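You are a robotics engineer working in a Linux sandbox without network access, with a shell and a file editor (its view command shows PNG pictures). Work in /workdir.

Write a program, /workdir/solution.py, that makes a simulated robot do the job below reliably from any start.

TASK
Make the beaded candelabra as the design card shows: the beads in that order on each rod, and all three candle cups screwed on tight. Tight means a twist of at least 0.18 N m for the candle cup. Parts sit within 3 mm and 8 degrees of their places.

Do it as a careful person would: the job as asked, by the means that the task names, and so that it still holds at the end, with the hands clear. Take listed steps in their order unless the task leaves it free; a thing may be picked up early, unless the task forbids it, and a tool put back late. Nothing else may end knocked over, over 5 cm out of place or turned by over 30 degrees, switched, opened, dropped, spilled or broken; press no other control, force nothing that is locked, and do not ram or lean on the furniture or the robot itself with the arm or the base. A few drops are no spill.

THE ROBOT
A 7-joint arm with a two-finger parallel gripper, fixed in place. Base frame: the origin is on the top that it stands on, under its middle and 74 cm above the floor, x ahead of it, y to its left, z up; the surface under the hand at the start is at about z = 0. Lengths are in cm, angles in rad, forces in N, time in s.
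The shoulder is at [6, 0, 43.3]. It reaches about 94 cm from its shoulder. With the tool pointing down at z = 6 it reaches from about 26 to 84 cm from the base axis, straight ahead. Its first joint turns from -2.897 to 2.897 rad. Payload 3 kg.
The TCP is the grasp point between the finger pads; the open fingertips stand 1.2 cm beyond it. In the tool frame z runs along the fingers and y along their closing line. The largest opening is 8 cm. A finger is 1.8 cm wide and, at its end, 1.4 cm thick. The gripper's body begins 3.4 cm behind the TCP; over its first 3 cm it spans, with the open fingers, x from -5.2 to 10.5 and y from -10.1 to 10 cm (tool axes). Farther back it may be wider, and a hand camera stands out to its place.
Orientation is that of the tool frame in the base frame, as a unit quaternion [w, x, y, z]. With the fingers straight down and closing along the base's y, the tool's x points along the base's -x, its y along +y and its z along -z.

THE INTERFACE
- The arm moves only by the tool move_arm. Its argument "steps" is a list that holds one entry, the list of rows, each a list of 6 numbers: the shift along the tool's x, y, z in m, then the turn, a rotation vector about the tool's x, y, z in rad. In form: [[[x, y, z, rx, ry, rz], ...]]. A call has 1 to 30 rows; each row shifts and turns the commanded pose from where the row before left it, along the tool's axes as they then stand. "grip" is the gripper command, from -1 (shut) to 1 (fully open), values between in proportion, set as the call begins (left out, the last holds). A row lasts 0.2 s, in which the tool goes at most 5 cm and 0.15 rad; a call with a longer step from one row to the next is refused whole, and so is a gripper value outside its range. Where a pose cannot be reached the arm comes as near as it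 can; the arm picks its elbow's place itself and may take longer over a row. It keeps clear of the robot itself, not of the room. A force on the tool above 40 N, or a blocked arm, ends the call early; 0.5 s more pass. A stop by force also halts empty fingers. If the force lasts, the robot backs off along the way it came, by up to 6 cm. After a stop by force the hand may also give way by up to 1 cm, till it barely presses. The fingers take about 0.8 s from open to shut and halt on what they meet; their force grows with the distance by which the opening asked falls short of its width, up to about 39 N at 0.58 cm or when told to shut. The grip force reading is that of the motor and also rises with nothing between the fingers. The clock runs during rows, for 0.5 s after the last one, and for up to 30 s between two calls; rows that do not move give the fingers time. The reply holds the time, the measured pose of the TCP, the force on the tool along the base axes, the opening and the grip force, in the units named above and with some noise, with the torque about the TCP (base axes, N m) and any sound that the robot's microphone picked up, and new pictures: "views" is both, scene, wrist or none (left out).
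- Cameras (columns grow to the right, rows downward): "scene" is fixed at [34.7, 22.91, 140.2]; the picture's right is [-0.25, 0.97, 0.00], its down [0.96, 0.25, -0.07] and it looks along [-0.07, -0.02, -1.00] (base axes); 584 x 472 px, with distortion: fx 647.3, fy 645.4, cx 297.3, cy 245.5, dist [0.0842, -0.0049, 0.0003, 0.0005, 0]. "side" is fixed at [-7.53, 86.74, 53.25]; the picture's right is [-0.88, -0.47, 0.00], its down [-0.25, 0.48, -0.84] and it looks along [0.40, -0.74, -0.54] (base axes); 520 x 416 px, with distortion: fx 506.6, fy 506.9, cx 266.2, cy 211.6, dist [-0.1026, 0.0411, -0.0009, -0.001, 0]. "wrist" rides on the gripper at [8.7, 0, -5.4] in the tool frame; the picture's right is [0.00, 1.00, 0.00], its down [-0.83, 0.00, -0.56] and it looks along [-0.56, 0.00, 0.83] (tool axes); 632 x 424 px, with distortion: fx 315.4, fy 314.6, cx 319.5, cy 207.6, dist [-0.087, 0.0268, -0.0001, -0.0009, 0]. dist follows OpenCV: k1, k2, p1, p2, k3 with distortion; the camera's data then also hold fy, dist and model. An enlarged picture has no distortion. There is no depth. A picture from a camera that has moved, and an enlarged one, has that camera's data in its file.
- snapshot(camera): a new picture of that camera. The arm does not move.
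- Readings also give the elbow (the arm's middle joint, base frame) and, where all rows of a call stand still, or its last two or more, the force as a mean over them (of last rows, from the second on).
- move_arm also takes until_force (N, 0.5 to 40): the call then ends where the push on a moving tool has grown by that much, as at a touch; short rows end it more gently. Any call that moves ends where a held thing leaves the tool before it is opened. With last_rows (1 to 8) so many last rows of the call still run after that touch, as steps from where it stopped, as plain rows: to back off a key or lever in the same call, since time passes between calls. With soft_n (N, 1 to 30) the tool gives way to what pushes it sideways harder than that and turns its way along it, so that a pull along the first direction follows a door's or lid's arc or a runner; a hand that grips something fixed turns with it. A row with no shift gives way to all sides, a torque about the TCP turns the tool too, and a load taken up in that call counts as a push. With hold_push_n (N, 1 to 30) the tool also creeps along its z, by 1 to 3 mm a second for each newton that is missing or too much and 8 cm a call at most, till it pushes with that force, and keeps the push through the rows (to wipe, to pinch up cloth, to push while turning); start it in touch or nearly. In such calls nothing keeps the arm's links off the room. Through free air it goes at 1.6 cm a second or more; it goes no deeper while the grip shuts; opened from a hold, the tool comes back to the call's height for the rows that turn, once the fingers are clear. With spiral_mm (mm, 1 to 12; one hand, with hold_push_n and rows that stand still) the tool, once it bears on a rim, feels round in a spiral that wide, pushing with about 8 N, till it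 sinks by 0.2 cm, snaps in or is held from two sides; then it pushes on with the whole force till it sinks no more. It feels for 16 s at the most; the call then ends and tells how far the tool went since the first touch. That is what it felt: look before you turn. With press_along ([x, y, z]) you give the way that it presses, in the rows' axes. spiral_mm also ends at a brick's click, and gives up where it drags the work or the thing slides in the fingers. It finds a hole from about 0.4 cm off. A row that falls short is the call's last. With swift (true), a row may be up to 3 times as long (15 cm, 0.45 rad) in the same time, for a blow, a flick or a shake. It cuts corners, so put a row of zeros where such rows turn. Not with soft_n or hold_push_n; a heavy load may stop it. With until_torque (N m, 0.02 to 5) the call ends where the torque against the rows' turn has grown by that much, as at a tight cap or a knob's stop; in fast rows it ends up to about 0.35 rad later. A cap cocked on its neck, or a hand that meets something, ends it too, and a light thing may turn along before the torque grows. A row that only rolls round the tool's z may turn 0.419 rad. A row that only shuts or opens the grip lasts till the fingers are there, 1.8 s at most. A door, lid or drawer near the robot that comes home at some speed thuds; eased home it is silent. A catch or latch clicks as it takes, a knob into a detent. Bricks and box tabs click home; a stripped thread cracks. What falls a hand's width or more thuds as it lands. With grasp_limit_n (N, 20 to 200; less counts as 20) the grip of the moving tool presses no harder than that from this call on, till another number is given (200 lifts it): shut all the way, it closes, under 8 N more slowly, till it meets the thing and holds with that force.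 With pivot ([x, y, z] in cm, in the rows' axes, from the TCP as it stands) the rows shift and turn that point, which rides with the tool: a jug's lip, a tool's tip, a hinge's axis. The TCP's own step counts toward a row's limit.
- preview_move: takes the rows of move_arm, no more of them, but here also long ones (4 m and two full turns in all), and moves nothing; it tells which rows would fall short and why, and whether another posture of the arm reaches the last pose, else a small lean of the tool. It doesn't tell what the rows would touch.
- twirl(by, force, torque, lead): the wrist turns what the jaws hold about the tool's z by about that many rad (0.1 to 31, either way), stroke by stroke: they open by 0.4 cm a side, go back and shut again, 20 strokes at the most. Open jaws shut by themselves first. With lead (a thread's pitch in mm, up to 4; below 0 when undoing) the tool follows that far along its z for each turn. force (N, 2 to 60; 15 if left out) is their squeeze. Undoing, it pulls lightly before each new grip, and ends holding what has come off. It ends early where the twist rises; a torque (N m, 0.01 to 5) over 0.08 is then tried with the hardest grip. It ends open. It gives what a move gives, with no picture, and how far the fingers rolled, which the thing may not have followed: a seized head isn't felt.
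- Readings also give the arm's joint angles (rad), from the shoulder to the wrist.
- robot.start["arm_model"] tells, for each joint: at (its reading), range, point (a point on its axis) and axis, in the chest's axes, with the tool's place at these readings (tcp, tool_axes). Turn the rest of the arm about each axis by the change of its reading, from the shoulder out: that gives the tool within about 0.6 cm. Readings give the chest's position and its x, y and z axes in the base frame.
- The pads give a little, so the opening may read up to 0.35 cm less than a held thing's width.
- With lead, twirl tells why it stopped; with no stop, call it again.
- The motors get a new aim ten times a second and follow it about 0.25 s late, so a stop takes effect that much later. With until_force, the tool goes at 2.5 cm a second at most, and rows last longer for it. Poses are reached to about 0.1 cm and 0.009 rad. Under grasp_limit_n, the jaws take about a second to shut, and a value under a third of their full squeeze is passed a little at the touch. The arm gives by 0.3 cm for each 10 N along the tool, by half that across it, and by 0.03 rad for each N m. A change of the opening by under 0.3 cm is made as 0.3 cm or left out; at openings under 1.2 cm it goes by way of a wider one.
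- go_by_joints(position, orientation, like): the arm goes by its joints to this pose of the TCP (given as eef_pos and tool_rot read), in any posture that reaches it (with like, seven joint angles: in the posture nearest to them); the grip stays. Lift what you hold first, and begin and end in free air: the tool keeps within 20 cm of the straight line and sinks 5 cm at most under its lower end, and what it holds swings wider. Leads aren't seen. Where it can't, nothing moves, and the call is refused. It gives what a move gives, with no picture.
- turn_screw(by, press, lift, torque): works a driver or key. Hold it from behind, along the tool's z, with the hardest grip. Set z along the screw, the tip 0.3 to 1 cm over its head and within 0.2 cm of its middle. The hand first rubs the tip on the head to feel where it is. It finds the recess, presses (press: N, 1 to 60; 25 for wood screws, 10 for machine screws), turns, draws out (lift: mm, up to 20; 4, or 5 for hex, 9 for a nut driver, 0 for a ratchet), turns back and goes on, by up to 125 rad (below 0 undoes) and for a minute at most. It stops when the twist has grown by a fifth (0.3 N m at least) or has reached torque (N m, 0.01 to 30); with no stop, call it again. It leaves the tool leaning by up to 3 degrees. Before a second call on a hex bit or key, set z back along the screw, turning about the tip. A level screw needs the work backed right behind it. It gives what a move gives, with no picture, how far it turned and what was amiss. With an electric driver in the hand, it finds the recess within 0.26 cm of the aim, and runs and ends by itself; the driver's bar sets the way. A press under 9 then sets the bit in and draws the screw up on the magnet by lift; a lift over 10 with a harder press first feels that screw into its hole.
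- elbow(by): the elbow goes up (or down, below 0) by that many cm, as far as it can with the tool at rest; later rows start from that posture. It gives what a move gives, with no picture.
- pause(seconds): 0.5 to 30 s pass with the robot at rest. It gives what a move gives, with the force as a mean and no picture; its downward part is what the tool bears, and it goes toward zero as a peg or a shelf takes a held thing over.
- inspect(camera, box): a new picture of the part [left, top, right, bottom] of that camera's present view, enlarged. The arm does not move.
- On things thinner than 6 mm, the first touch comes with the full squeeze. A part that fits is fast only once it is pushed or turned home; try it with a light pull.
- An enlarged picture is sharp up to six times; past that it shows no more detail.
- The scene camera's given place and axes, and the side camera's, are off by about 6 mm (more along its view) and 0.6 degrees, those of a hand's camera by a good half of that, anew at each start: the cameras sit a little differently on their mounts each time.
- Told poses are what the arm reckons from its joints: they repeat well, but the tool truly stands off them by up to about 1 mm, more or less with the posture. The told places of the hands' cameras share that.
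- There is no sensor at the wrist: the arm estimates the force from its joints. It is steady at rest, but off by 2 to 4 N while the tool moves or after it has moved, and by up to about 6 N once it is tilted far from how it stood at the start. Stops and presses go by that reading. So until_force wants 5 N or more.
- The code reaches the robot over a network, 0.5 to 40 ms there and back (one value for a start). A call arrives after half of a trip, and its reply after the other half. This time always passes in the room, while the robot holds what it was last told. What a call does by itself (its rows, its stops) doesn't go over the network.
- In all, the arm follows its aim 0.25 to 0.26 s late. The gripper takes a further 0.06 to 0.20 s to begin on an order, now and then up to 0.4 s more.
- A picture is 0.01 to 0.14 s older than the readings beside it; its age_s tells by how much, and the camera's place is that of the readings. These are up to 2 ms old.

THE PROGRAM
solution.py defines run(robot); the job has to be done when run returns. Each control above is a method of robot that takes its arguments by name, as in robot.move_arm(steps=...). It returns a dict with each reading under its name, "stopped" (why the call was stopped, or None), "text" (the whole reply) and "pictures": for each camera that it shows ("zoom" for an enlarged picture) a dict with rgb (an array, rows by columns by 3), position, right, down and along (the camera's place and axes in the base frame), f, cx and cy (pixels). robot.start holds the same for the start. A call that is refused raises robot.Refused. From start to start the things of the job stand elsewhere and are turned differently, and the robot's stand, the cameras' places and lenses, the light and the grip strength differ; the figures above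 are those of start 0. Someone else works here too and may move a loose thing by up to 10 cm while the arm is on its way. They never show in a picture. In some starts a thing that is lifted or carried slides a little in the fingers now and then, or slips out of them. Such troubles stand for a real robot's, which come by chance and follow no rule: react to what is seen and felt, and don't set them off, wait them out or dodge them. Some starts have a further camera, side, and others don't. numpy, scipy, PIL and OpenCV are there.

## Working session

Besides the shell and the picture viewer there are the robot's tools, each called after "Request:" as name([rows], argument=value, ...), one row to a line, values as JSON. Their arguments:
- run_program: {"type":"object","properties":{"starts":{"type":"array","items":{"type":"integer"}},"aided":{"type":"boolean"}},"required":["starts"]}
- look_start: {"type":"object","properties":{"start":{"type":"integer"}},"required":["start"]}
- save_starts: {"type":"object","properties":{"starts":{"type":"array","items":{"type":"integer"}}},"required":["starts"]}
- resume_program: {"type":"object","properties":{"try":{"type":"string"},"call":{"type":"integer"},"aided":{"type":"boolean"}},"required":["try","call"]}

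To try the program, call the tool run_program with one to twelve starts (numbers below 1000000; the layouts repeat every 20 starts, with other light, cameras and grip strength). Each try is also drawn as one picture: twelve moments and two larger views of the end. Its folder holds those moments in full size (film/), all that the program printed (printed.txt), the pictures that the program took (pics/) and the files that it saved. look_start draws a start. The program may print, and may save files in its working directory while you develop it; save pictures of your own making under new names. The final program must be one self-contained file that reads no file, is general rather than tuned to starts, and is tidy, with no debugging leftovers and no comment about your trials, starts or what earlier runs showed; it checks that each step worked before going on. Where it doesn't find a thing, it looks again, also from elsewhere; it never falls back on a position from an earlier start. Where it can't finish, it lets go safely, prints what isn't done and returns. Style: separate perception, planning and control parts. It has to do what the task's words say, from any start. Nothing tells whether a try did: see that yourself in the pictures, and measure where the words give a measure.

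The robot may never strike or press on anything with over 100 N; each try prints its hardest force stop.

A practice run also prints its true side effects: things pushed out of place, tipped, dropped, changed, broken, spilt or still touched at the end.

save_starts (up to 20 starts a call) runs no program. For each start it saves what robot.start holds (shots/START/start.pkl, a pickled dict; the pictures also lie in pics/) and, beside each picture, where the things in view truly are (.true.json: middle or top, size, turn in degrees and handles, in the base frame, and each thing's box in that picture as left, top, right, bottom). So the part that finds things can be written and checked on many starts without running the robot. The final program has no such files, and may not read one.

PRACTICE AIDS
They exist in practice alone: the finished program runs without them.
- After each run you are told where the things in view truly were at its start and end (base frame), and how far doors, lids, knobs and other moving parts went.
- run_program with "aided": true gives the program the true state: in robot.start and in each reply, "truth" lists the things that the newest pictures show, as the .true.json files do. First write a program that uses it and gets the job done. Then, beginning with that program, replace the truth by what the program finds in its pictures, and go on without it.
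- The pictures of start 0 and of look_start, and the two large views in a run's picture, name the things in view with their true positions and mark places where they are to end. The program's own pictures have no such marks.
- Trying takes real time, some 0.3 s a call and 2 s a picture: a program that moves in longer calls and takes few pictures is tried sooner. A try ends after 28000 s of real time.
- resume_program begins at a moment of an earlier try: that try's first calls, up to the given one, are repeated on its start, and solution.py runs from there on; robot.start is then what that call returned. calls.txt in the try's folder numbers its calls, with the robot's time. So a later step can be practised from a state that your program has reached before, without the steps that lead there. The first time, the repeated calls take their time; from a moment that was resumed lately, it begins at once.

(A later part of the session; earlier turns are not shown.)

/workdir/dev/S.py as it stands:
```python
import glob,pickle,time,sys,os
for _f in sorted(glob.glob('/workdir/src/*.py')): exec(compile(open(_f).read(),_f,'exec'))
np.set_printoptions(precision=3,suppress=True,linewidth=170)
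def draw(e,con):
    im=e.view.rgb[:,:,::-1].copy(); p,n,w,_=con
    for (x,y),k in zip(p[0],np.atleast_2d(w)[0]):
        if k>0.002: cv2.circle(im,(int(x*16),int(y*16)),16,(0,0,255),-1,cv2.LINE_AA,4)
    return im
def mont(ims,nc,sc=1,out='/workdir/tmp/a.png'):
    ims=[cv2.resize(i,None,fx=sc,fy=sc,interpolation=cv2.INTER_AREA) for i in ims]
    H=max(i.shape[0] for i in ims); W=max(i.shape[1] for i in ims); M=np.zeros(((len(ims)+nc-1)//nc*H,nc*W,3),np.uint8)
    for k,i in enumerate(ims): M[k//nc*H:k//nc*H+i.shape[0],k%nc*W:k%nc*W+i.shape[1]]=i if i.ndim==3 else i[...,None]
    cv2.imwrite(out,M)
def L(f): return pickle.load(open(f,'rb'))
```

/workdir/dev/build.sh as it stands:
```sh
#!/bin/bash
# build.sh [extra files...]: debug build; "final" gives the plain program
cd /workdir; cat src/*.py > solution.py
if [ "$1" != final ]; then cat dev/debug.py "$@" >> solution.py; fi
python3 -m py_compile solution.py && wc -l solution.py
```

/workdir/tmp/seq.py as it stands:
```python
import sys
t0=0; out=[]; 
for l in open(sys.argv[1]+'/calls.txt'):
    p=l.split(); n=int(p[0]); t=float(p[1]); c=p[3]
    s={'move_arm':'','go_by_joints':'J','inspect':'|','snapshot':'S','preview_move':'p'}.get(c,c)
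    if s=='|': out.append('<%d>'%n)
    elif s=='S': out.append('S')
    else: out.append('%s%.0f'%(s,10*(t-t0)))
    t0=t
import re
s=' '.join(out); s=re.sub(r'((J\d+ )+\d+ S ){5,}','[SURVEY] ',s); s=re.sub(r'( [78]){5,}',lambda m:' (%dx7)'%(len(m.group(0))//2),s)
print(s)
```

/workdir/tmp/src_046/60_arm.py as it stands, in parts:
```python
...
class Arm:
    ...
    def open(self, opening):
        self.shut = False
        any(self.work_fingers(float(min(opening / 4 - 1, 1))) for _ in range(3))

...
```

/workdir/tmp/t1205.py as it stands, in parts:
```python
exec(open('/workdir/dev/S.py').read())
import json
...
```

```bash
cd /workdir; bash dev/build.sh final; awk 'length>120' solution.py | wc -l; python3 -m pyflakes solution.py 2>&1 | head; diff <(cat tmp/src_043/*.py) solution.py; sed -n 212,226p runs/046_start3008/printed.txt | cut -c1-200
```

```text
2157 solution.py
0
python3.13: No module named pyflakes
1625,1627c1625,1627
<                 if self.unchecked:
<                     self.count_top_part(self.unchecked)
<                     self.unchecked = None
---
>                 if self.unchecked and not self.count_top_part(self.unchecked):
>                     self.clear_tip(self.unchecked)
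>                 self.unchecked = None
1857,1862c1857
<             try:
<                 self.pick(part, onward)
<             except Setback:
<                 self.trouble.append(part.centre)
<                 raise
<             self.examine_hold()
---
>             self.take(part, onward)
1869a1865,1873
>     def take(self, part, onward, slides=2):
>         """Picks a part up and finds how it sits between the fingers."""
>         try:
>             self.pick(part, onward, slides)
>         except Setback:
>             self.trouble.append(part.centre)
>             raise
>         self.examine_hold()
> 
1937c1941
<     def pick(self, part, onward):
---
>     def pick(self, part, onward, slides):
1939c1943
<         misses = slides = 0
---
>         misses = 0
1944,1945c1948,1949
<             if cost > SLIDE_ABOVE.get(part.kind, np.inf) and slides < 2 and self.slide(part, cost - 2):
<                 slides += 1
---
>             if cost > SLIDE_ABOVE.get(part.kind, np.inf) and slides and self.slide(part, cost - 2):
>                 slides -= 1
1993a1998,2015
>     def feel_for_hole(self, onto, depth):
>         """Lowers the held part at a pose and round it till the rod enters. Returns how deep it went, if it did."""
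>         arm = self.arm
>         for probe in PROBES @ onto.axes.T * [1, 1, 0]:
>             self.go(onto.moved(probe + 2.5 * UP))
>             arm.creep(onto.moved(probe), UP, (1.5, 0.5, -depth))
>             self.check_hold()
>             sunk = onto.position[2] - arm.pose.position[2]
>             if sunk > (0.3 if self.hold.kind == "cup" else 0.5):
>                 return sunk
>         return None
> 
>     def sits_straight(self, rod):
>         """Whether the held bead is still upright, with the tip inside its hole."""
>         self.examine_hold()
>         pose, hold = self.arm.pose, self.hold
>         return angle_between(pose.axes @ hold.axis, UP) < 0.15 and pose.to_base(hold.mouth)[2] < rod.tip[2] - 0.3
> 
1996d2017
<         arm, enough = self.arm, 0.3 if self.hold.kind == "cup" else 0.5
1998,2005c2019,2022
<             onto, depth = self.line_up(rod)
<             for probe in PROBES @ onto.axes.T * [1, 1, 0]:
<                 self.go(onto.moved(probe + 2.5 * UP))
<                 arm.creep(onto.moved(probe), UP, (1.5, 0.5, -depth))
<                 self.check_hold()
<                 if onto.position[2] - arm.pose.position[2] > enough:
<                     return
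<             self.go(arm.aim.moved(4 * UP))
---
>             sunk = self.feel_for_hole(*self.line_up(rod))
>             if sunk and (sunk > 1.0 or self.hold.kind == "cup" or self.sits_straight(rod)):
>                 return
>             self.go(self.arm.aim.moved(4 * UP))
2024a2042,2055
> 
>     def clear_tip(self, rod):
>         """If the rod's next bead has caught on its tip, takes it off and puts it down."""
>         kind = rod.top_part.kind
>         if kind == "cup":
>             return
>         place = rod.tip + (SHAPES[kind].below - 0.3) * UP
>         self.approach(partial(plan_look, self.world, place), lambda pose: pose)
>         fit = fit_part(kind, [self.camera.zoom(place, SHAPES[kind].widest + 1.0, kind)], place, ALL_AXES[:80], 0.6)
>         part = Part(kind, fit.centre, fit.score, fit.axis)
>         if part.score > SURE_STACKED and np.linalg.norm(part.centre - place) < 0.8 and self.troubles_at(part) < 3:
>             self.world.parts.append(part)
>             self.take(part, np.zeros(len(BEAD_PITCHES)), slides=0)
>             self.set_down()
[563 667s] plan_threading [40.56  1.8  14.33] yaw -0 pitch -10 roll -0 cost 0.9 q [ 0.  -0.2  0.   3.  -0.1  0.1  0.1] 0.0s
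[570 674s] d075 rod [41.    1.88 15.1 ] sc 0.49 free 
[573 676s] d076 rod [40.96  1.86 15.1 ] sc 0.44 free [41.02  1.87 15.05]
[575 677s] d077 fit green n1 c [40.65  0.43 19.93] d [ 0.21 -0.1   0.02] ax [ 0.05 -0.02  1.  ] sc 1.48 0.3s
[575 677s] hold [-0.37 -0.01  0.57] [-0.22 -0.02 -0.98] was [-0.27  0.09  0.63] [-0.17 -0.   -0.99] gap 2.89
[579 685s] creep False left [ 0.03 -0.08 -0.03] of -2.60 F [0.7, 1.2, -0.6] tilt 0.005
[583 693s] creep True left [ 0.02 -0.03 -2.55] of -2.60 F [0.5, 0.5, 0.3] tilt 0.002
[584 693s] !! move_arm [40.4, 1.86, 14.26] [0.4, 0.5, 0.6] 4.17 ['heard: thud']
[588 697s] d078 fit green n1 c [40.96  1.88  4.66] d [-0.03  0.01 -0.09] ax [ 0.01 -0.03  1.  ] sc 1.46 0.1s
[588 697s] ==== fetch purple middle
[588 697s] onward [1.  1.  0.9 0.4 0.3 0.6 0.7 1.  0.4]
[589 698s] plan_grasp [55.5 -9.   2.2] yaw -110 pitch 0 roll 0 cost 1.1 q [ 0.   0.3 -0.2  2.4  0.1  0.5  1.6] 0.0s
[599 708s] d079 fit purple n1 c [54.99 -8.33  1.28] d [-0.51  0.67 -0.07] ax [-0.73 -0.63  0.26] sc 0.02 0.4s
[601 709s] d080 fit purple n1 c [53.48 -9.53  2.57] d [-2.02 -0.53  1.22] ax [-0.97 -0.14  0.19] sc 0.03 1.1s
[601 709s] Setback: the purple part is not where it was
```

Request:
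run_program(starts=[20001,31003,42005,53007,64010,75012,86013,97014,108018,119011,120008,131002])

```text
start 20001: the program ran to its end; ended at 1951 s after 1678 calls; force stops 0; side effects: none; picture: runs/048_start20001/film.png
truly, at the start (base frame, cm): candelabra base middle [36.7, 14.6, 7.5], turned -89.0 degrees; spacer bead middle [31.7, 45.9, 1.3], turned 75.0 degrees; round bead middle [25.8, 44.6, 2.1], turned -59.0 degrees; barrel bead middle [32.9, 50.2, 2.1], turned 168.0 degrees; spacer bead middle [27.6, 32.8, 1.3], turned -153.0 degrees; spacer bead middle [27.4, -7.6, 1.3], turned 139.0 degrees; round bead middle [27.5, -25.2, 2.1], turned -166.0 degrees; barrel bead middle [33.8, -3.0, 1.2], turned -168.0 degrees; spacer bead middle [37.5, -10.8, 1.3], turned 92.0 degrees; spacer bead middle [22.9, -9.1, 0.9], turned 0.0 degrees; round bead middle [26.4, 50.4, 2.1], turned 128.0 degrees; disc bead middle [42.3, -10.5, 1.4], turned -123.0 degrees; barrel bead middle [26.0, 39.1, 2.1], turned 119.0 degrees; disc bead middle [33.2, -18.4, 1.4], turned -110.0 degrees; round bead middle [32.5, 41.2, 2.1], turned -38.0 degrees; spacer bead middle [40.0, -16.7, 1.3], turned -104.0 degrees
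truly, at the end (base frame, cm): candelabra base middle [37.4, 14.0, 7.5], turned -95.0 degrees; spacer bead middle [37.4, 14.0, 13.7], turned -57.0 degrees; round bead middle [36.6, 5.5, 4.7], turned 159.0 degrees; barrel bead middle [37.5, 14.0, 8.4], turned 64.0 degrees; spacer bead middle [36.6, 5.6, 3.0], turned 158.0 degrees; spacer bead middle [36.6, 5.5, 9.0], turned -60.0 degrees; round bead middle [38.2, 22.4, 4.7], turned 142.0 degrees; barrel bead middle [36.6, 5.5, 7.3], turned 78.0 degrees; spacer bead middle [38.2, 22.5, 9.0], turned 121.0 degrees; spacer bead middle [38.2, 22.5, 3.0], turned 7.0 degrees; round bead middle [37.4, 14.0, 12.0], turned 146.0 degrees; disc bead middle [37.4, 14.0, 6.5], turned 47.0 degrees; barrel bead middle [38.2, 22.5, 7.3], turned -153.0 degrees; disc bead middle [37.4, 14.0, 10.2], turned -105.0 degrees; round bead middle [37.4, 13.9, 4.7], turned -16.0 degrees; spacer bead middle [37.3, 14.0, 3.0], turned -134.0 degrees
Setback: the hand was stopped on its way: stopped in row 2: the held thing left the tool; the commanded pose is now the measured one
Setback: the cup part has left the fingers
The first outer cup is tight at a twist of 0.35 N m.
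The second outer cup is tight at a twist of 0.36 N m.
Setback: the hand was stopped on its way: stopped in row 1: the force on the tool changed by as much as was asked; the commanded pose now lies on the row's line, as far along as the tool got
The middle cup is tight at a twist of 0.37 N m.
The candelabra is complete.

start 31003: the program ran to its end; ended at 1716 s after 1466 calls; force stops 0; side effects: none; picture: runs/048_start31003/film.png
truly, at the start (base frame, cm): candelabra base middle [37.9, 2.2, 7.5], turned 86.0 degrees; spacer bead middle [33.6, 30.8, 1.3], turned -20.0 degrees; round bead middle [26.5, 30.6, 2.1], turned 135.0 degrees; barrel bead middle [29.0, 42.5, 1.3], turned -27.0 degrees; spacer bead middle [29.1, 24.8, 1.3], turned 69.0 degrees; spacer bead middle [24.7, -27.6, 1.3], turned 91.0 degrees; round bead middle [29.5, -33.5, 2.1], turned 152.0 degrees; barrel bead middle [27.0, -16.7, 2.1], turned 131.0 degrees; spacer bead middle [31.1, -22.2, 1.3], turned -149.0 degrees; spacer bead middle [22.1, -35.9, 0.9], turned 169.0 degrees; round bead middle [23.0, 37.2, 2.1], turned 100.0 degrees; disc bead middle [39.1, -29.8, 1.4], turned -118.0 degrees; barrel bead middle [28.1, 19.5, 2.1], turned -60.0 degrees; disc bead middle [31.2, -27.4, 1.4], turned -109.0 degrees; round bead middle [42.4, 22.1, 2.1], turned -88.0 degrees; spacer bead middle [24.6, -22.4, 1.3], turned -29.0 degrees
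truly, at the end (base frame, cm): candelabra base middle [37.7, 2.2, 7.5], turned 87.0 degrees; spacer bead middle [38.1, 10.7, 9.0], turned -152.0 degrees; round bead middle [37.1, -6.2, 4.7], turned -158.0 degrees; barrel bead middle [37.7, 2.2, 8.4], turned 91.0 degrees; spacer bead middle [37.1, -6.3, 3.0], turned 74.0 degrees; spacer bead middle [37.7, 2.2, 3.0], turned 144.0 degrees; round bead middle [38.2, 10.7, 4.7], turned -164.0 degrees; barrel bead middle [38.2, 10.7, 7.3], turned -146.0 degrees; spacer bead middle [37.1, -6.2, 9.0], turned -102.0 degrees; spacer bead middle [37.7, 2.2, 13.7], turned 46.0 degrees; round bead middle [37.7, 2.2, 12.0], turned -13.0 degrees; disc bead middle [37.7, 2.2, 10.2], turned -5.0 degrees; barrel bead middle [37.1, -6.3, 7.3], turned -81.0 degrees; disc bead middle [37.7, 2.2, 6.5], turned 54.0 degrees; round bead middle [37.7, 2.2, 4.7], turned -36.0 degrees; spacer bead middle [38.1, 10.7, 3.0], turned 32.0 degrees
The first outer cup is tight at a twist of 0.44 N m.
The second outer cup is tight at a twist of 0.37 N m.
The middle cup is tight at a twist of 0.38 N m.
The candelabra is complete.

start 42005: the program ran to its end; ended at 1673 s after 1475 calls; force stops 0; side effects: none; picture: runs/048_start42005/film.png
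truly, at the start (base frame, cm): candelabra base middle [34.5, 14.1, 7.5], turned -114.0 degrees; spacer bead middle [31.5, 42.0, 1.3], turned -84.0 degrees; round bead middle [26.5, 43.6, 2.1], turned 130.0 degrees; barrel bead middle [35.0, 48.0, 2.1], turned -137.0 degrees; spacer bead middle [32.1, 34.3, 1.3], turned 76.0 degrees; spacer bead middle [26.6, -16.9, 1.3], turned 94.0 degrees; round bead middle [29.8, -22.2, 2.1], turned -118.0 degrees; barrel bead middle [25.9, -6.6, 2.1], turned 174.0 degrees; spacer bead middle [41.6, -9.3, 1.3], turned 169.0 degrees; spacer bead middle [41.3, -21.6, 1.3], turned 119.0 degrees; round bead middle [18.0, 50.2, 1.3], turned -139.0 degrees; disc bead middle [25.8, -11.5, 1.4], turned 22.0 degrees; barrel bead middle [39.5, 33.2, 2.1], turned -122.0 degrees; disc bead middle [33.8, -11.9, 1.4], turned -29.0 degrees; round bead middle [27.7, 35.5, 2.1], turned -79.0 degrees; spacer bead middle [33.4, -2.2, 0.5], turned 63.0 degrees
truly, at the end (base frame, cm): candelabra base middle [34.5, 13.9, 7.5], turned -114.0 degrees; spacer bead middle [38.0, 21.7, 9.0], turned -86.0 degrees; round bead middle [31.1, 6.1, 4.7], turned 11.0 degrees; barrel bead middle [34.5, 13.9, 8.4], turned 74.0 degrees; spacer bead middle [31.0, 6.1, 9.0], turned 115.0 degrees; spacer bead middle [34.5, 13.9, 13.7], turned 169.0 degrees; round bead middle [37.9, 21.7, 4.7], turned -5.0 degrees; barrel bead middle [37.9, 21.7, 7.3], turned -17.0 degrees; spacer bead middle [38.0, 21.7, 3.0], turned -141.0 degrees; spacer bead middle [34.5, 13.9, 3.0], turned -27.0 degrees; round bead middle [34.5, 13.9, 12.0], turned 136.0 degrees; disc bead middle [34.5, 14.0, 10.2], turned -66.0 degrees; barrel bead middle [31.0, 6.1, 7.3], turned -128.0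 degrees; disc bead middle [34.5, 13.9, 6.5], turned 127.0 degrees; round bead middle [34.5, 13.9, 4.7], turned 135.0 degrees; candle cup middle [34.5, 13.9, 15.9], turned -76.0 degrees
The first outer cup is tight at a twist of 0.32 N m.
The second outer cup is tight at a twist of 0.44 N m.
The middle cup is tight at a twist of 0.42 N m.
The candelabra is complete.

start 53007: the program ran to its end; ended at 1911 s after 1719 calls; force stops 0; side effects: none; picture: runs/048_start53007/film.png
truly, at the start (base frame, cm): candelabra base middle [33.7, 16.3, 7.5], turned -167.0 degrees; spacer bead middle [35.2, 42.9, 1.3], turned 32.0 degrees; round bead middle [26.5, 43.6, 2.1], turned 130.0 degrees; barrel bead middle [34.8, 48.1, 2.1], turned -1.0 degrees; spacer bead middle [41.6, 32.3, 1.3], turned -165.0 degrees; spacer bead middle [35.9, -4.1, 1.3], turned 15.0 degrees; round bead middle [28.0, -27.5, 1.5], turned 10.0 degrees; barrel bead middle [42.7, -8.0, 2.1], turned -145.0 degrees; spacer bead middle [37.6, -11.1, 1.3], turned -110.0 degrees; spacer bead middle [21.8, -17.7, 0.5], turned 70.0 degrees; round bead middle [17.9, 48.8, 1.3], turned -102.0 degrees; disc bead middle [26.6, -5.5, 1.4], turned -95.0 degrees; barrel bead middle [29.2, 32.3, 2.1], turned -78.0 degrees; disc bead middle [33.0, -16.6, 1.4], turned -110.0 degrees; round bead middle [24.3, 36.8, 2.1], turned 127.0 degrees; spacer bead middle [26.8, -15.0, 1.3], turned -45.0 degrees
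truly, at the end (base frame, cm): candelabra base middle [33.6, 16.4, 7.5], turned -168.0 degrees; spacer bead middle [41.9, 18.2, 3.0], turned -61.0 degrees; round bead middle [25.3, 14.6, 4.7], turned -136.0 degrees; barrel bead middle [33.6, 16.4, 8.4], turned -146.0 degrees; spacer bead middle [25.3, 14.6, 3.0], turned 36.0 degrees; spacer bead middle [25.2, 14.6, 9.0], turned 47.0 degrees; round bead middle [41.8, 18.1, 4.7], turned -23.0 degrees; barrel bead middle [41.9, 18.2, 7.3], turned -13.0 degrees; spacer bead middle [41.9, 18.2, 9.0], turned -173.0 degrees; spacer bead middle [33.6, 16.3, 13.7], turned 74.0 degrees; round bead middle [33.6, 16.3, 12.0], turned -168.0 degrees; disc bead middle [33.6, 16.3, 6.5], turned -117.0 degrees; barrel bead middle [25.3, 14.6, 7.3], turned 15.0 degrees; disc bead middle [33.6, 16.4, 10.2], turned 166.0 degrees; round bead middle [33.6, 16.4, 4.7], turned 13.0 degrees; spacer bead middle [33.5, 16.3, 3.0], turned 42.0 degrees
Setback: the blue part has shifted in the fingers
Setback: the hand was stopped on its way: stopped in row 2: the held thing left the tool; the commanded pose is now the measured one
Setback: the green part has left the fingers
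The first outer cup is tight at a twist of 0.38 N m.
Setback: the hand was stopped on its way: stopped in row 2: the held thing left the tool; the commanded pose is now the measured one
Setback: the cup part has left the fingers
The second outer cup is tight at a twist of 0.36 N m.
The middle cup is tight at a twist of 0.38 N m.
The candelabra is complete.

start 64010: the program ran to its end; ended at 1751 s after 1583 calls; force stops 0; side effects: none; picture: runs/048_start64010/film.png
truly, at the start (base frame, cm): candelabra base middle [37.6, 3.8, 7.5], turned 94.0 degrees; spacer bead middle [34.5, 19.6, 0.7], turned -14.0 degrees; round bead middle [24.4, 30.9, 2.1], turned 50.0 degrees; barrel bead middle [33.8, 39.5, 2.1], turned -20.0 degrees; spacer bead middle [33.5, 33.7, 1.3], turned 125.0 degrees; spacer bead middle [24.3, -16.9, 1.3], turned -117.0 degrees; round bead middle [37.5, -44.4, 1.3], turned 31.0 degrees; barrel bead middle [39.1, -10.8, 1.3], turned -138.0 degrees; spacer bead middle [25.7, -27.1, 1.3], turned 5.0 degrees; spacer bead middle [29.2, -34.7, 1.3], turned 124.0 degrees; round bead middle [26.5, 38.8, 2.1], turned 130.0 degrees; disc bead middle [32.6, -15.7, 1.4], turned -174.0 degrees; barrel bead middle [42.8, 24.7, 2.1], turned 11.0 degrees; disc bead middle [39.1, -21.3, 1.4], turned 77.0 degrees; round bead middle [27.5, 24.0, 2.1], turned -155.0 degrees; spacer bead middle [34.1, -26.3, 1.3], turned 62.0 degrees
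truly, at the end (base frame, cm): candelabra base middle [37.4, 3.8, 7.5], turned 94.0 degrees; spacer bead middle [38.0, -4.7, 3.0], turned 39.0 degrees; round bead middle [38.0, -4.7, 4.7], turned -15.0 degrees; barrel bead middle [37.4, 3.8, 8.4], turned -172.0 degrees; spacer bead middle [37.4, 3.8, 3.0], turned -83.0 degrees; round bead middle [36.7, 12.3, 4.7], turned 83.0 degrees; barrel bead middle [37.9, -4.7, 7.3], turned -174.0 degrees; round bead middle [37.4, 3.8, 12.0], turned 16.0 degrees; disc bead middle [37.4, 3.8, 6.5], turned 29.0 degrees; barrel bead middle [36.7, 12.3, 7.3], turned 107.0 degrees; disc bead middle [37.3, 3.7, 10.2], turned -9.0 degrees; round bead middle [37.4, 3.8, 4.7], turned 29.0 degrees; spacer bead middle [36.8, 12.2, 3.0], turned 129.0 degrees; candle cup middle [36.8, 12.3, 11.2], turned 103.0 degrees; candle cup middle [37.4, 3.8, 15.9], turned -93.0 degrees; candle cup middle [38.0, -4.7, 11.2], turned 84.0 degrees
Setback: the gold part is not where it was
The first outer cup is tight at a twist of 0.34 N m.
The second outer cup is tight at a twist of 0.33 N m.
The middle cup is tight at a twist of 0.45 N m.
The candelabra is complete.

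start 75012: the program ran to its end; ended at 1730 s after 1761 calls; force stops 0; side effects: none; picture: runs/048_start75012/film.png
truly, at the start (base frame, cm): candelabra base middle [27.3, 20.0, 7.5], turned 140.0 degrees; spacer bead middle [28.0, 43.4, 1.3], turned 90.0 degrees; round bead middle [21.5, 48.6, 2.1], turned 130.0 degrees; barrel bead middle [40.1, 35.3, 1.3], turned -7.0 degrees; spacer bead middle [21.5, 38.2, 1.3], turned -150.0 degrees; spacer bead middle [21.0, -12.2, 1.3], turned 87.0 degrees; round bead middle [36.6, -19.1, 2.1], turned 42.0 degrees; barrel bead middle [21.5, -1.8, 2.1], turned 167.0 degrees; spacer bead middle [35.8, -0.7, 1.3], turned 87.0 degrees; spacer bead middle [30.6, -19.7, 1.3], turned -91.0 degrees; round bead middle [22.8, 54.8, 2.1], turned -146.0 degrees; disc bead middle [30.0, 2.2, 0.6], turned -16.0 degrees; barrel bead middle [35.0, 31.0, 1.3], turned 100.0 degrees; disc bead middle [27.0, -3.7, 1.4], turned 104.0 degrees; round bead middle [21.5, 43.4, 2.1], turned -70.0 degrees; spacer bead middle [21.2, -7.0, 1.3], turned -33.0 degrees
truly, at the end (base frame, cm): candelabra base middle [27.2, 19.9, 7.5], turned 140.0 degrees; spacer bead middle [20.7, 25.5, 3.0], turned -17.0 degrees; round bead middle [33.7, 14.4, 4.7], turned 48.0 degrees; barrel bead middle [20.7, 25.4, 7.3], turned -177.0 degrees; spacer bead middle [33.6, 14.4, 3.0], turned -44.0 degrees; round bead middle [20.6, 25.4, 4.7], turned -106.0 degrees; barrel bead middle [27.2, 19.9, 8.4], turned -163.0 degrees; spacer bead middle [33.6, 14.5, 9.0], turned 45.0 degrees; spacer bead middle [27.2, 19.9, 3.0], turned 89.0 degrees; round bead middle [27.2, 19.9, 12.0], turned 12.0 degrees; disc bead middle [27.1,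 19.9, 6.5], turned -106.0 degrees; barrel bead middle [33.6, 14.5, 7.3], turned 76.0 degrees; disc bead middle [27.1, 19.9, 10.2], turned 52.0 degrees; round bead middle [27.2, 20.0, 4.7], turned 38.0 degrees; candle cup middle [27.2, 19.9, 15.9], turned 123.0 degrees; candle cup middle [33.7, 14.5, 11.2], turned -42.0 degrees
The first outer cup is tight at a twist of 0.49 N m.
The second outer cup is tight at a twist of 0.38 N m.
The middle cup is tight at a twist of 0.41 N m.
The candelabra is complete.

start 86013: the program ran to its end; ended at 1765 s after 1527 calls; force stops 0; side effects: none; picture: runs/048_start86013/film.png
truly, at the start (base frame, cm): candelabra base middle [33.5, 13.5, 7.5], turned -90.0 degrees; spacer bead middle [40.4, 44.4, 1.3], turned 90.0 degrees; round bead middle [26.5, 43.6, 2.1], turned 130.0 degrees; barrel bead middle [33.0, 48.8, 2.1], turned 170.0 degrees; spacer bead middle [27.9, 30.1, 0.9], turned -69.0 degrees; spacer bead middle [40.5, -10.3, 1.3], turned -74.0 degrees; round bead middle [53.3, -20.7, 1.3], turned 14.0 degrees; barrel bead middle [25.5, -15.0, 2.1], turned 174.0 degrees; spacer bead middle [33.7, -12.0, 1.3], turned -148.0 degrees; spacer bead middle [44.4, -23.4, 1.3], turned 155.0 degrees; round bead middle [45.2, 49.5, 1.4], turned 50.0 degrees; disc bead middle [24.2, -3.0, 0.9], turned -1.0 degrees; barrel bead middle [33.8, 37.8, 2.1], turned 170.0 degrees; disc bead middle [33.9, -17.2, 1.4], turned -108.0 degrees; round bead middle [26.5, 38.4, 2.1], turned -70.0 degrees; spacer bead middle [42.2, -4.5, 1.3], turned 111.0 degrees
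truly, at the end (base frame, cm): candelabra base middle [33.3, 13.5, 7.5], turned -89.0 degrees; spacer bead middle [33.2, 13.5, 3.0], turned -44.0 degrees; round bead middle [33.5, 5.0, 4.7], turned 8.0 degrees; barrel bead middle [33.3, 13.5, 8.4], turned 45.0 degrees; spacer bead middle [33.4, 5.0, 3.0], turned 113.0 degrees; spacer bead middle [33.2, 22.0, 3.0], turned -23.0 degrees; round bead middle [33.1, 22.0, 4.7], turned 11.0 degrees; barrel bead middle [33.1, 22.0, 7.3], turned 21.0 degrees; spacer bead middle [33.1, 22.0, 9.0], turned -60.0 degrees; spacer bead middle [33.2, 13.4, 13.7], turned -175.0 degrees; round bead middle [33.2, 13.4, 12.0], turned 34.0 degrees; disc bead middle [33.3, 13.5, 6.5], turned 166.0 degrees; barrel bead middle [33.4, 4.9, 7.3], turned 38.0 degrees; disc bead middle [33.3, 13.5, 10.2], turned 129.0 degrees; round bead middle [33.3, 13.5, 4.7], turned 54.0 degrees; spacer bead middle [33.4, 5.0, 9.0], turned -6.0 degrees
The first outer cup is tight at a twist of 0.41 N m.
The second outer cup is tight at a twist of 0.32 N m.
The middle cup is tight at a twist of 0.32 N m.
The candelabra is complete.

start 97014: the program ran to its end; ended at 1859 s after 1604 calls; force stops 0; side effects: none; picture: runs/048_start97014/film.png
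truly, at the start (base frame, cm): candelabra base middle [29.7, 17.1, 7.5], turned -47.0 degrees; spacer bead middle [31.7, 39.8, 1.3], turned 115.0 degrees; round bead middle [26.5, 43.6, 2.1], turned 130.0 degrees; barrel bead middle [32.2, 49.5, 2.1], turned 4.0 degrees; spacer bead middle [26.5, 33.2, 1.3], turned -150.0 degrees; spacer bead middle [31.1, -10.4, 1.3], turned -40.0 degrees; round bead middle [31.7, -21.6, 2.1], turned 107.0 degrees; barrel bead middle [37.6, -17.1, 2.1], turned 133.0 degrees; spacer bead middle [36.1, -10.2, 1.3], turned 152.0 degrees; spacer bead middle [22.5, -22.7, 0.9], turned 122.0 degrees; round bead middle [37.9, 55.5, 1.3], turned -131.0 degrees; disc bead middle [26.8, -3.4, 1.2], turned 139.0 degrees; barrel bead middle [37.0, 34.2, 2.1], turned -47.0 degrees; disc bead middle [42.3, -19.8, 1.4], turned 1.0 degrees; round bead middle [26.5, 38.4, 2.1], turned -70.0 degrees; spacer bead middle [26.5, -11.4, 1.3], turned -30.0 degrees
truly, at the end (base frame, cm): candelabra base middle [29.7, 17.1, 7.5], turned -46.0 degrees; spacer bead middle [23.8, 23.2, 3.0], turned 17.0 degrees; round bead middle [35.7, 11.1, 4.7], turned 84.0 degrees; barrel bead middle [29.7, 17.1, 8.4], turned 108.0 degrees; spacer bead middle [35.7, 11.0, 3.0], turned -35.0 degrees; spacer bead middle [23.7, 23.2, 9.0], turned -178.0 degrees; round bead middle [23.8, 23.2, 4.7], turned -38.0 degrees; barrel bead middle [23.8, 23.2, 7.3], turned 104.0 degrees; spacer bead middle [35.6, 11.0, 9.0], turned 86.0 degrees; spacer bead middle [29.7, 17.1, 13.7], turned 1.0 degrees; round bead middle [29.7, 17.1, 12.0], turned -135.0 degrees; disc bead middle [29.7, 17.2, 6.5], turned -157.0 degrees; barrel bead middle [35.6, 11.0, 7.3], turned 104.0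 degrees; disc bead middle [29.7, 17.1, 10.2], turned -47.0 degrees; round bead middle [29.7, 17.1, 4.7], turned 49.0 degrees; spacer bead middle [29.7, 17.1, 3.0], turned 152.0 degrees
The first outer cup is tight at a twist of 0.40 N m.
The second outer cup is tight at a twist of 0.39 N m.
The middle cup is tight at a twist of 0.35 N m.
The candelabra is complete.

start 108018: the program ran to its end; ended at 1550 s after 1321 calls; force stops 0; side effects: none; picture: runs/048_start108018/film.png
truly, at the start (base frame, cm): candelabra base middle [40.5, 1.2, 7.5], turned -36.0 degrees; spacer bead middle [24.7, 23.6, 1.3], turned -12.0 degrees; round bead middle [29.7, 21.5, 2.1], turned 84.0 degrees; barrel bead middle [12.1, 40.0, 1.3], turned -113.0 degrees; spacer bead middle [23.5, 13.9, 1.3], turned -105.0 degrees; spacer bead middle [65.1, -20.1, 1.3], turned 111.0 degrees; round bead middle [61.4, -26.0, 2.1], turned -75.0 degrees; barrel bead middle [63.6, -3.3, 2.1], turned 70.0 degrees; spacer bead middle [65.8, -7.5, 1.3], turned -124.0 degrees; spacer bead middle [73.3, -18.4, 1.3], turned 87.0 degrees; round bead middle [12.5, 25.0, 2.1], turned 175.0 degrees; disc bead middle [57.6, -9.5, 1.4], turned -154.0 degrees; barrel bead middle [26.2, 17.5, 2.1], turned 149.0 degrees; disc bead middle [60.5, -14.1, 1.4], turned -44.0 degrees; round bead middle [34.7, 24.4, 2.1], turned -135.0 degrees; spacer bead middle [57.4, -18.2, 1.3], turned -64.0 degrees
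truly, at the end (base frame, cm): candelabra base middle [40.6, 1.2, 7.5], turned -36.0 degrees; spacer bead middle [33.7, 6.2, 9.0], turned -148.0 degrees; round bead middle [47.4, -3.8, 4.7], turned 10.0 degrees; barrel bead middle [40.6, 1.2, 8.4], turned -180.0 degrees; spacer bead middle [47.4, -3.8, 3.0], turned 54.0 degrees; spacer bead middle [40.6, 1.2, 3.0], turned 118.0 degrees; round bead middle [33.8, 6.2, 4.7], turned -96.0 degrees; barrel bead middle [33.7, 6.3, 7.3], turned 23.0 degrees; spacer bead middle [33.7, 6.3, 3.0], turned 90.0 degrees; spacer bead middle [40.5, 1.2, 13.7], turned 151.0 degrees; round bead middle [40.5, 1.2, 12.0], turned -44.0 degrees; disc bead middle [40.6, 1.2, 6.5], turned 23.0 degrees; barrel bead middle [47.4, -3.8, 7.3], turned -59.0 degrees; disc bead middle [40.6, 1.2, 10.2], turned -82.0 degrees; round bead middle [40.6, 1.2, 4.7], turned -127.0 degrees; spacer bead middle [47.5, -3.8, 9.0], turned 45.0 degrees
The first outer cup is tight at a twist of 0.30 N m.
The second outer cup is tight at a twist of 0.40 N m.
The middle cup is tight at a twist of 0.38 N m.
The candelabra is complete.

start 119011: the program ran to its end; ended at 1580 s after 1334 calls; force stops 0; side effects: none; picture: runs/048_start119011/film.png
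truly, at the start (base frame, cm): candelabra base middle [36.3, 13.2, 7.5], turned 90.0 degrees; spacer bead middle [33.7, 44.0, 1.3], turned -24.0 degrees; round bead middle [26.5, 43.6, 2.1], turned 130.0 degrees; barrel bead middle [33.0, 48.8, 2.1], turned 170.0 degrees; spacer bead middle [26.5, 33.2, 1.3], turned -150.0 degrees; spacer bead middle [26.9, -17.3, 1.3], turned 40.0 degrees; round bead middle [44.0, 1.0, 1.3], turned -172.0 degrees; barrel bead middle [26.0, -5.8, 2.1], turned 167.0 degrees; spacer bead middle [31.6, -12.9, 1.3], turned -163.0 degrees; spacer bead middle [35.6, -21.8, 1.3], turned -90.0 degrees; round bead middle [26.5, 48.8, 2.1], turned 130.0 degrees; disc bead middle [35.4, -3.3, 1.1], turned 71.0 degrees; barrel bead middle [42.4, 35.3, 2.1], turned -21.0 degrees; disc bead middle [42.0, -11.1, 1.4], turned -40.0 degrees; round bead middle [26.5, 38.4, 2.1], turned -70.0 degrees; spacer bead middle [25.7, -11.0, 1.3], turned -33.0 degrees
truly, at the end (base frame, cm): candelabra base middle [36.3, 13.2, 7.5], turned 90.0 degrees; spacer bead middle [36.3, 13.2, 3.0], turned 0.0 degrees; round bead middle [36.3, 21.7, 4.7], turned 111.0 degrees; barrel bead middle [36.3, 13.2, 8.4], turned 28.0 degrees; spacer bead middle [36.3, 4.7, 3.0], turned 30.0 degrees; spacer bead middle [36.2, 21.8, 9.0], turned -148.0 degrees; round bead middle [36.3, 4.8, 4.7], turned 126.0 degrees; barrel bead middle [36.3, 4.8, 7.3], turned -70.0 degrees; spacer bead middle [36.2, 21.7, 3.0], turned 58.0 degrees; spacer bead middle [36.3, 13.2, 13.7], turned 42.0 degrees; round bead middle [36.3, 13.2, 12.0], turned 70.0 degrees; disc bead middle [36.3, 13.3, 6.5], turned 102.0 degrees; barrel bead middle [36.3, 21.7, 7.3], turned 45.0 degrees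; disc bead middle [36.3, 13.3, 10.2], turned -12.0 degrees; round bead middle [36.3, 13.3, 4.7], turned 168.0 degrees; spacer bead middle [36.3, 4.7, 9.0], turned -16.0 degrees
The first outer cup is tight at a twist of 0.35 N m.
The second outer cup is tight at a twist of 0.36 N m.
The middle cup is tight at a twist of 0.40 N m.
The candelabra is complete.

start 120008: the program ran to its end; ended at 1797 s after 1557 calls; force stops 0; side effects: none; picture: runs/048_start120008/film.png
truly, at the start (base frame, cm): candelabra base middle [40.8, 1.8, 7.5], turned -142.0 degrees; spacer bead middle [44.1, 18.5, 0.5], turned 47.0 degrees; round bead middle [21.5, 23.1, 2.1], turned -40.0 degrees; barrel bead middle [35.9, 28.6, 1.2], turned 135.0 degrees; spacer bead middle [25.6, 11.5, 0.9], turned -5.0 degrees; spacer bead middle [54.1, -18.8, 1.3], turned 48.0 degrees; round bead middle [80.6, -13.5, 1.3], turned 18.0 degrees; barrel bead middle [59.5, -20.8, 2.1], turned -27.0 degrees; spacer bead middle [66.7, -9.1, 1.3], turned 15.0 degrees; spacer bead middle [62.0, -24.5, 1.3], turned 136.0 degrees; round bead middle [17.2, 28.4, 2.1], turned -71.0 degrees; disc bead middle [55.4, -8.9, 1.4], turned -144.0 degrees; barrel bead middle [26.7, 19.0, 2.1], turned 91.0 degrees; disc bead middle [62.8, -16.2, 1.4], turned -64.0 degrees; round bead middle [19.9, 17.6, 2.1], turned -25.0 degrees; spacer bead middle [58.8, -13.1, 1.3], turned -178.0 degrees
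truly, at the end (base frame, cm): candelabra base middle [40.9, 1.6, 7.5], turned -142.0 degrees; spacer bead middle [34.2, -3.6, 3.0], turned 175.0 degrees; round bead middle [34.2, -3.6, 4.7], turned 168.0 degrees; barrel bead middle [47.6, 6.9, 7.3], turned 72.0 degrees; spacer bead middle [34.3, -3.7, 9.0], turned 36.0 degrees; spacer bead middle [47.6, 6.9, 9.0], turned -92.0 degrees; round bead middle [47.6, 6.9, 4.7], turned -103.0 degrees; barrel bead middle [41.0, 1.6, 8.4], turned 35.0 degrees; spacer bead middle [40.9, 1.6, 13.7], turned -180.0 degrees; round bead middle [40.9, 1.6, 12.0], turned -169.0 degrees; disc bead middle [40.9, 1.6, 6.5], turned 85.0 degrees; barrel bead middle [34.2, -3.6, 7.3], turned 35.0 degrees; disc bead middle [40.9, 1.6, 10.2], turned -31.0 degrees; round bead middle [40.9, 1.6, 4.7], turned 167.0 degrees; spacer bead middle [47.6, 6.9, 3.0], turned -103.0 degrees; candle cup middle [40.9, 1.6, 15.9], turned 9.0 degrees
The first outer cup is tight at a twist of 0.36 N m.
The second outer cup is tight at a twist of 0.52 N m.
The middle cup is tight at a twist of 0.41 N m.
The candelabra is complete.

start 131002: the program ran to its end; ended at 4143 s after 3937 calls; force stops 0; side effects: none; picture: runs/048_start131002/film.png
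truly, at the start (base frame, cm): candelabra base middle [30.8, -3.6, 7.5], turned -14.0 degrees; spacer bead middle [53.2, 13.4, 1.3], turned -72.0 degrees; round bead middle [49.2, 19.5, 2.1], turned 82.0 degrees; barrel bead middle [57.4, 18.1, 2.1], turned 122.0 degrees; spacer bead middle [41.4, 12.6, 1.3], turned 162.0 degrees; spacer bead middle [6.3, -21.7, 1.3], turned -39.0 degrees; round bead middle [1.0, -41.9, 1.3], turned 46.0 degrees; barrel bead middle [11.6, -17.3, 2.1], turned -68.0 degrees; spacer bead middle [22.1, -31.1, 1.3], turned -75.0 degrees; spacer bead middle [-0.1, -24.5, 0.5], turned 25.0 degrees; round bead middle [53.1, 23.0, 2.1], turned 82.0 degrees; disc bead middle [24.5, -26.0, 1.4], turned -107.0 degrees; barrel bead middle [45.7, 7.8, 2.1], turned 162.0 degrees; disc bead middle [16.6, -28.9, 1.4], turned -117.0 degrees; round bead middle [45.3, 16.1, 2.1], turned -118.0 degrees; spacer bead middle [14.2, -24.0, 1.3], turned 171.0 degrees
truly, at the end (base frame, cm): candelabra base middle [30.8, -3.5, 7.5], turned -14.0 degrees; spacer bead middle [39.0, -5.5, 9.0], turned -76.0 degrees; round bead middle [39.0, -5.6, 4.7], turned 106.0 degrees; barrel bead middle [30.8, -3.5, 8.4], turned -79.0 degrees; spacer bead middle [39.0, -5.6, 3.0], turned -169.0 degrees; spacer bead middle [22.5, -1.5, 3.0], turned 84.0 degrees; round bead middle [22.6, -1.5, 4.7], turned -34.0 degrees; barrel bead middle [22.5, -1.5, 7.3], turned 27.0 degrees; spacer bead middle [30.7, -3.6, 13.7], turned 152.0 degrees; spacer bead middle [30.8, -3.6, 3.0], turned 174.0 degrees; round bead middle [30.7, -3.5, 12.0], turned -104.0 degrees; disc bead middle [30.7, -3.5, 6.5], turned -97.0 degrees; barrel bead middle [39.0, -5.6, 7.3], turned -145.0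 degrees; disc bead middle [30.8, -3.5, 10.2], turned 35.0 degrees; round bead middle [30.7, -3.5, 4.7], turned -146.0 degrees; spacer bead middle [22.5, -1.5, 9.0], turned 127.0 degrees
Setback: the hand was stopped on its way: stopped in row 2: the held thing left the tool; the commanded pose is now the measured one
Setback: the teal part has left the fingers
The first outer cup is tight at a twist of 0.30 N m.
Setback: the cup part has left the fingers
Setback: the cup part cannot be made out between the fingers
Setback: the cup part is not where it was
The second outer cup is tight at a twist of 0.33 N m.
Setback: the cup part is not where it was
Setback: the cup part cannot be made out between the fingers
Setback: the fingers do not get hold of the cup part
Setback: the fingers do not get hold of the cup part
Setback: the fingers do not get hold of the cup part
Setback: the fingers do not get hold of the cup part
Setback: the fingers do not get hold of the cup part
Setback: the fingers do not get hold of the cup part
Setback: the fingers do not get hold of the cup part
Setback: the fingers do not get hold of the cup part
Setback: the fingers do not get hold of the cup part
Setback: the fingers do not get hold of the cup part
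Setback: the fingers do not get hold of the cup part
Setback: the fingers do not get hold of the cup part
Setback: the fingers do not get hold of the cup part
Setback: the fingers do not get hold of the cup part
Setback: the fingers do not get hold of the cup part
Setback: the fingers do not get hold of the cup part
Setback: the fingers do not get hold of the cup part
Setback: the fingers do not get hold of the cup part
Not done: the cup of the middle rod is not on
```

```bash
cd /workdir; mkdir -p tmp/src_048; cp src/*.py tmp/src_048/; cmp <(cat src/*.py) solution.py && echo "solution is the final build"; python3 tmp/seq.py runs/048_start131002 | sed -E 's/( p[0-9] [0-9]+ [0-9]+ [0-9]+ [0-9]+){4,}/ [STROKES]/g' | cut -c 3300-9500
```

```text
solution is the final build
49 7 <1274> 15 15 17 13 11 15 13 9 10 11 13 [SURVEY] 71 J21 J13 J20 J15 p0 18 7 <1369> 11 p1 48 8 <1374> 13 15 17 15 11 15 13 7 <1383> 9 <1385> J22 J16 J16 p0 54 17 11 15 13 7 12 13 [SURVEY] 80 J13 J13 J13 J14 p0 7 7 <1484> 12 p0 49 7 <1489> 20 11 13 [SURVEY] 77 J15 J13 p0 11 7 <1574> 12 p0 49 7 <1579> 15 15 18 13 11 15 13 7 <1588> J19 J15 J16 J15 J18 p0 10 7 <1597> 26 7 <1600> 8 <1602> 13 9 17 19 21 18 20 10 7 p1 17 J11 p0 12 7 <1618> p1 11 37 13 13 22 9 [STROKES] p0 21 (5x7) 11 (5x7) 9 7 7 7 7 13 (5x7) 15 9 14 p0 18 10 J16 J17 J16 J16 p0 7 7 <1778> 12 9 J16 J16 p0 61 7 <1786> 17 J16 J16 J16 J16 p0 49 7 <1795> 19 11 11 [SURVEY] 67 J15 J14 J15 J22 p0 17 7 <1885> 11 J17 p0 49 7 <1891> 16 19 7 9 7 14 7 J17 J16 J17 p0 7 7 <1905> 11 p1 49 7 <1910> 13 15 17 15 11 16 13 7 <1919> 9 <1921> 13 J18 J17 J17 J17 J17 J17 p0 55 16 11 16 13 8 11 13 [SURVEY] 79 J24 J15 J15 J16 p0 10 7 <2021> 11 8 J17 J17 p0 49 7 <2029> 19 7 J18 J17 p0 45 7 <2037> 15 15 17 15 11 15 15 7 <2046> 10 <2048> 13 J16 J16 J16 p0 68 15 9 15 15 7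 7 J16 J15 J16 p0 9 7 <2067> 11 7 11 15 [SURVEY] 80 J16 J15 J22 J15 p0 9 7 <2155> 11 J18 J18 p0 49 7 <2162> 11 13 J18 J17 J17 p0 7 7 <2171> 12 7 11 11 [SURVEY] 72 J18 J22 J15 J16 p0 9 8 <2262> 10 J18 J18 p0 49 6 <2269> 10 14 J17 J18 J16 p1 7 7 <2278> 11 9 J18 J17 J17 J17 J17 J17 p0 61 7 <2290> 11 14 10 J19 J16 J17 J17 J17 J17 p0 7 7 <2303> 11 7 11 11 [SURVEY] 77 J18 J16 J22 J15 p0 9 7 <2394> 12 J18 J17 p0 49 7 <2401> 11 15 J19 J17 J17 p0 7 7 <2410> 11 9 12 11 [SURVEY] 79 J16 J15 J22 J16 p0 10 7 <2501> 11 J25 J17 p0 49 7 <2508> 11 15 J17 J17 J17 p0 7 8 <2517> 10 8 11 11 [SURVEY] 82 J17 J14 J15 J16 p1 9 7 <2608> 11 J18 J17 p0 49 7 <2615> 12 13 J18 J17 J17 p0 7 7 <2624> 12 7 11 11 [SURVEY] 85 J16 J15 J16 J17 p0 9 7 <2715> 12 J18 J17 p0 49 7 <2722> 12 14 J17 J17 J17 p0 7 7 <2731> 12 7 11 11 [SURVEY] 74 J16 J15 J15 J22 p0 17 7 <2822> 11 J18 J17 p0 49 7 <2829> 11 14 J17 J17 J17 p0 7 7 <2838> 12 7 11 11 [SURVEY] 88 J17 J14 J15 J17 p0 9 7 <2929> 11 J19 J17 p0 49 7 <2936> 12 13 J18 J17 J17 p0 7 7 <2945> 12 7 11 11 [SURVEY] 85 J16 J15 J14 J23 p0 16 7 <3036> 12 J18 J17 p0 49 7 <3043> 12 14 J17 J17 J17 p0 7 7 <3052> 12 J16 J16 J15 J15 J16 J15 J15 p0 49 7 <3064> 12 13 10 J17 J17 J17 J17 J17 J18 p0 11 7 <3077> 12 7 11 13 [SURVEY] 83 J16 J15 J22 J15 p0 9 15 <3168> 11 J18 J18 p0 49 6 <3175> 12 13 J17 J17 J18 p0 7 7 <3184> 11 8 11 11 [SURVEY] 88 J16 J15 J15 J15 p0 9 7 <3275> 11 J19 J17 p0 49 7 <3282> 12 14 J17 J17 J17 p0 7 7 <3291> 12 7 11 11 [SURVEY] 86 J17 J15 J14 J15 p0 9 7 <3382> 12 J18 J17 p0 49 7 <3389> 11 14 J17 J18 J16 p0 8 7 <3398> 11 8 11 11 [SURVEY] 84 J17 J14 J15 J22 p0 17 7 <3489> 12 J18 J17 p0 49 7 <3496> 12 13 J18 J17 J17 p0 7 7 <3505> 12 7 11 11 [SURVEY] 88 J15 J16 J16 J16 p1 9 7 <3596> 11 J18 J17 p0 49 7 <3603> 12 14 J17 J17 J17 p0 7 7 <3612> 12 8 12 13 [SURVEY] 79 J17 J14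 J17 J22 p0 16 7 <3703> 12 J18 J17 p0 49 7 <3710> 12 13 J18 J17 J17 p0 7 7 <3719> 12 7 11 11 [SURVEY] 80 J16 J15 J16 J23 p0 9 14 <3810> 11 J18 J17 p0 49 7 <3817> 11 14 J17 J17 J17 p0 7 7 <3826> 11 7 11 13 [SURVEY] 83 J17 J15 J16 J22 p0 17 7 <3917> 11 J18 J17 p0 49 7 <3924> 11 13 J18 J17 J17 p0 7 7 <3933> 11 15 13
```

View /workdir/runs/048_start131002/film.png

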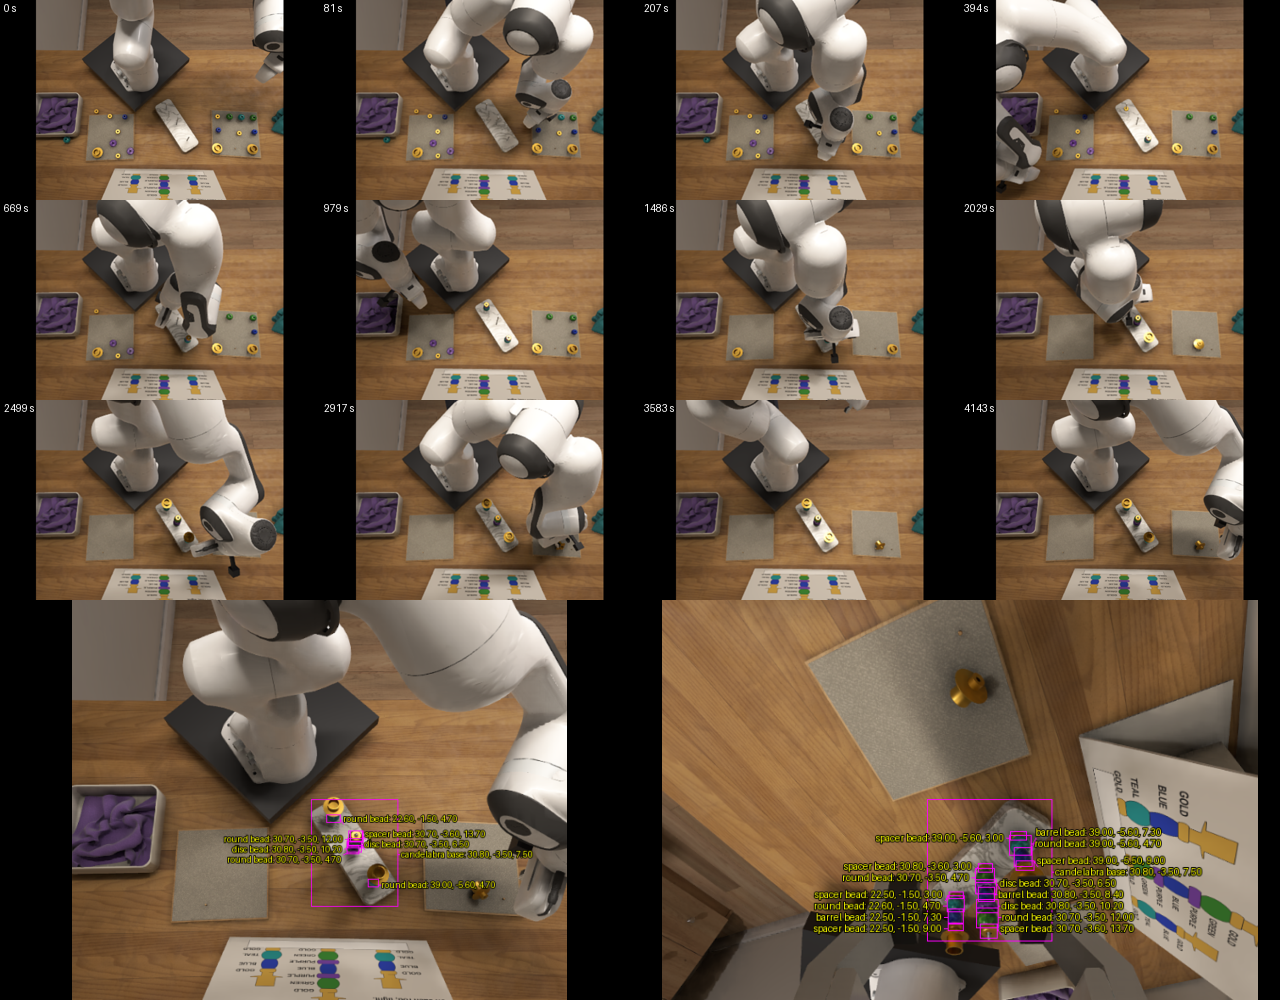

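```bash
cd /workdir; cat > tmp/vz.py <<'E'
exec(open('/workdir/dev/S.py').read())
D=sys.argv[1]
calls=[int(l.split()[0]) for l in open(D+'/calls.txt') if l.split()[3]=='inspect']
files=sorted(glob.glob(D+'/pics/*_zoom.png'),key=lambda f:int(os.path.basename(f).split('_')[0]))
assert len(calls)==len(files)
M=dict(zip(calls,files)); ims=[]
for n in sys.argv[2:]:
    im=cv2.resize(cv2.imread(M[int(n)]),(360,240),interpolation=cv2.INTER_AREA); cv2.putText(im,n,(5,20),0,0.7,(0,0,255),2); ims.append(im)
mont(ims,5)
E
python3 tmp/vz.py runs/048_start131002 1274 1369 1374 1383 1385 1484 1489 1574 1579 1588 1778 1786 1795 1885 1891 1905 1910 1919 1921 2021 2029 2037 2046 2048 2067
```

```text
(no output)
```

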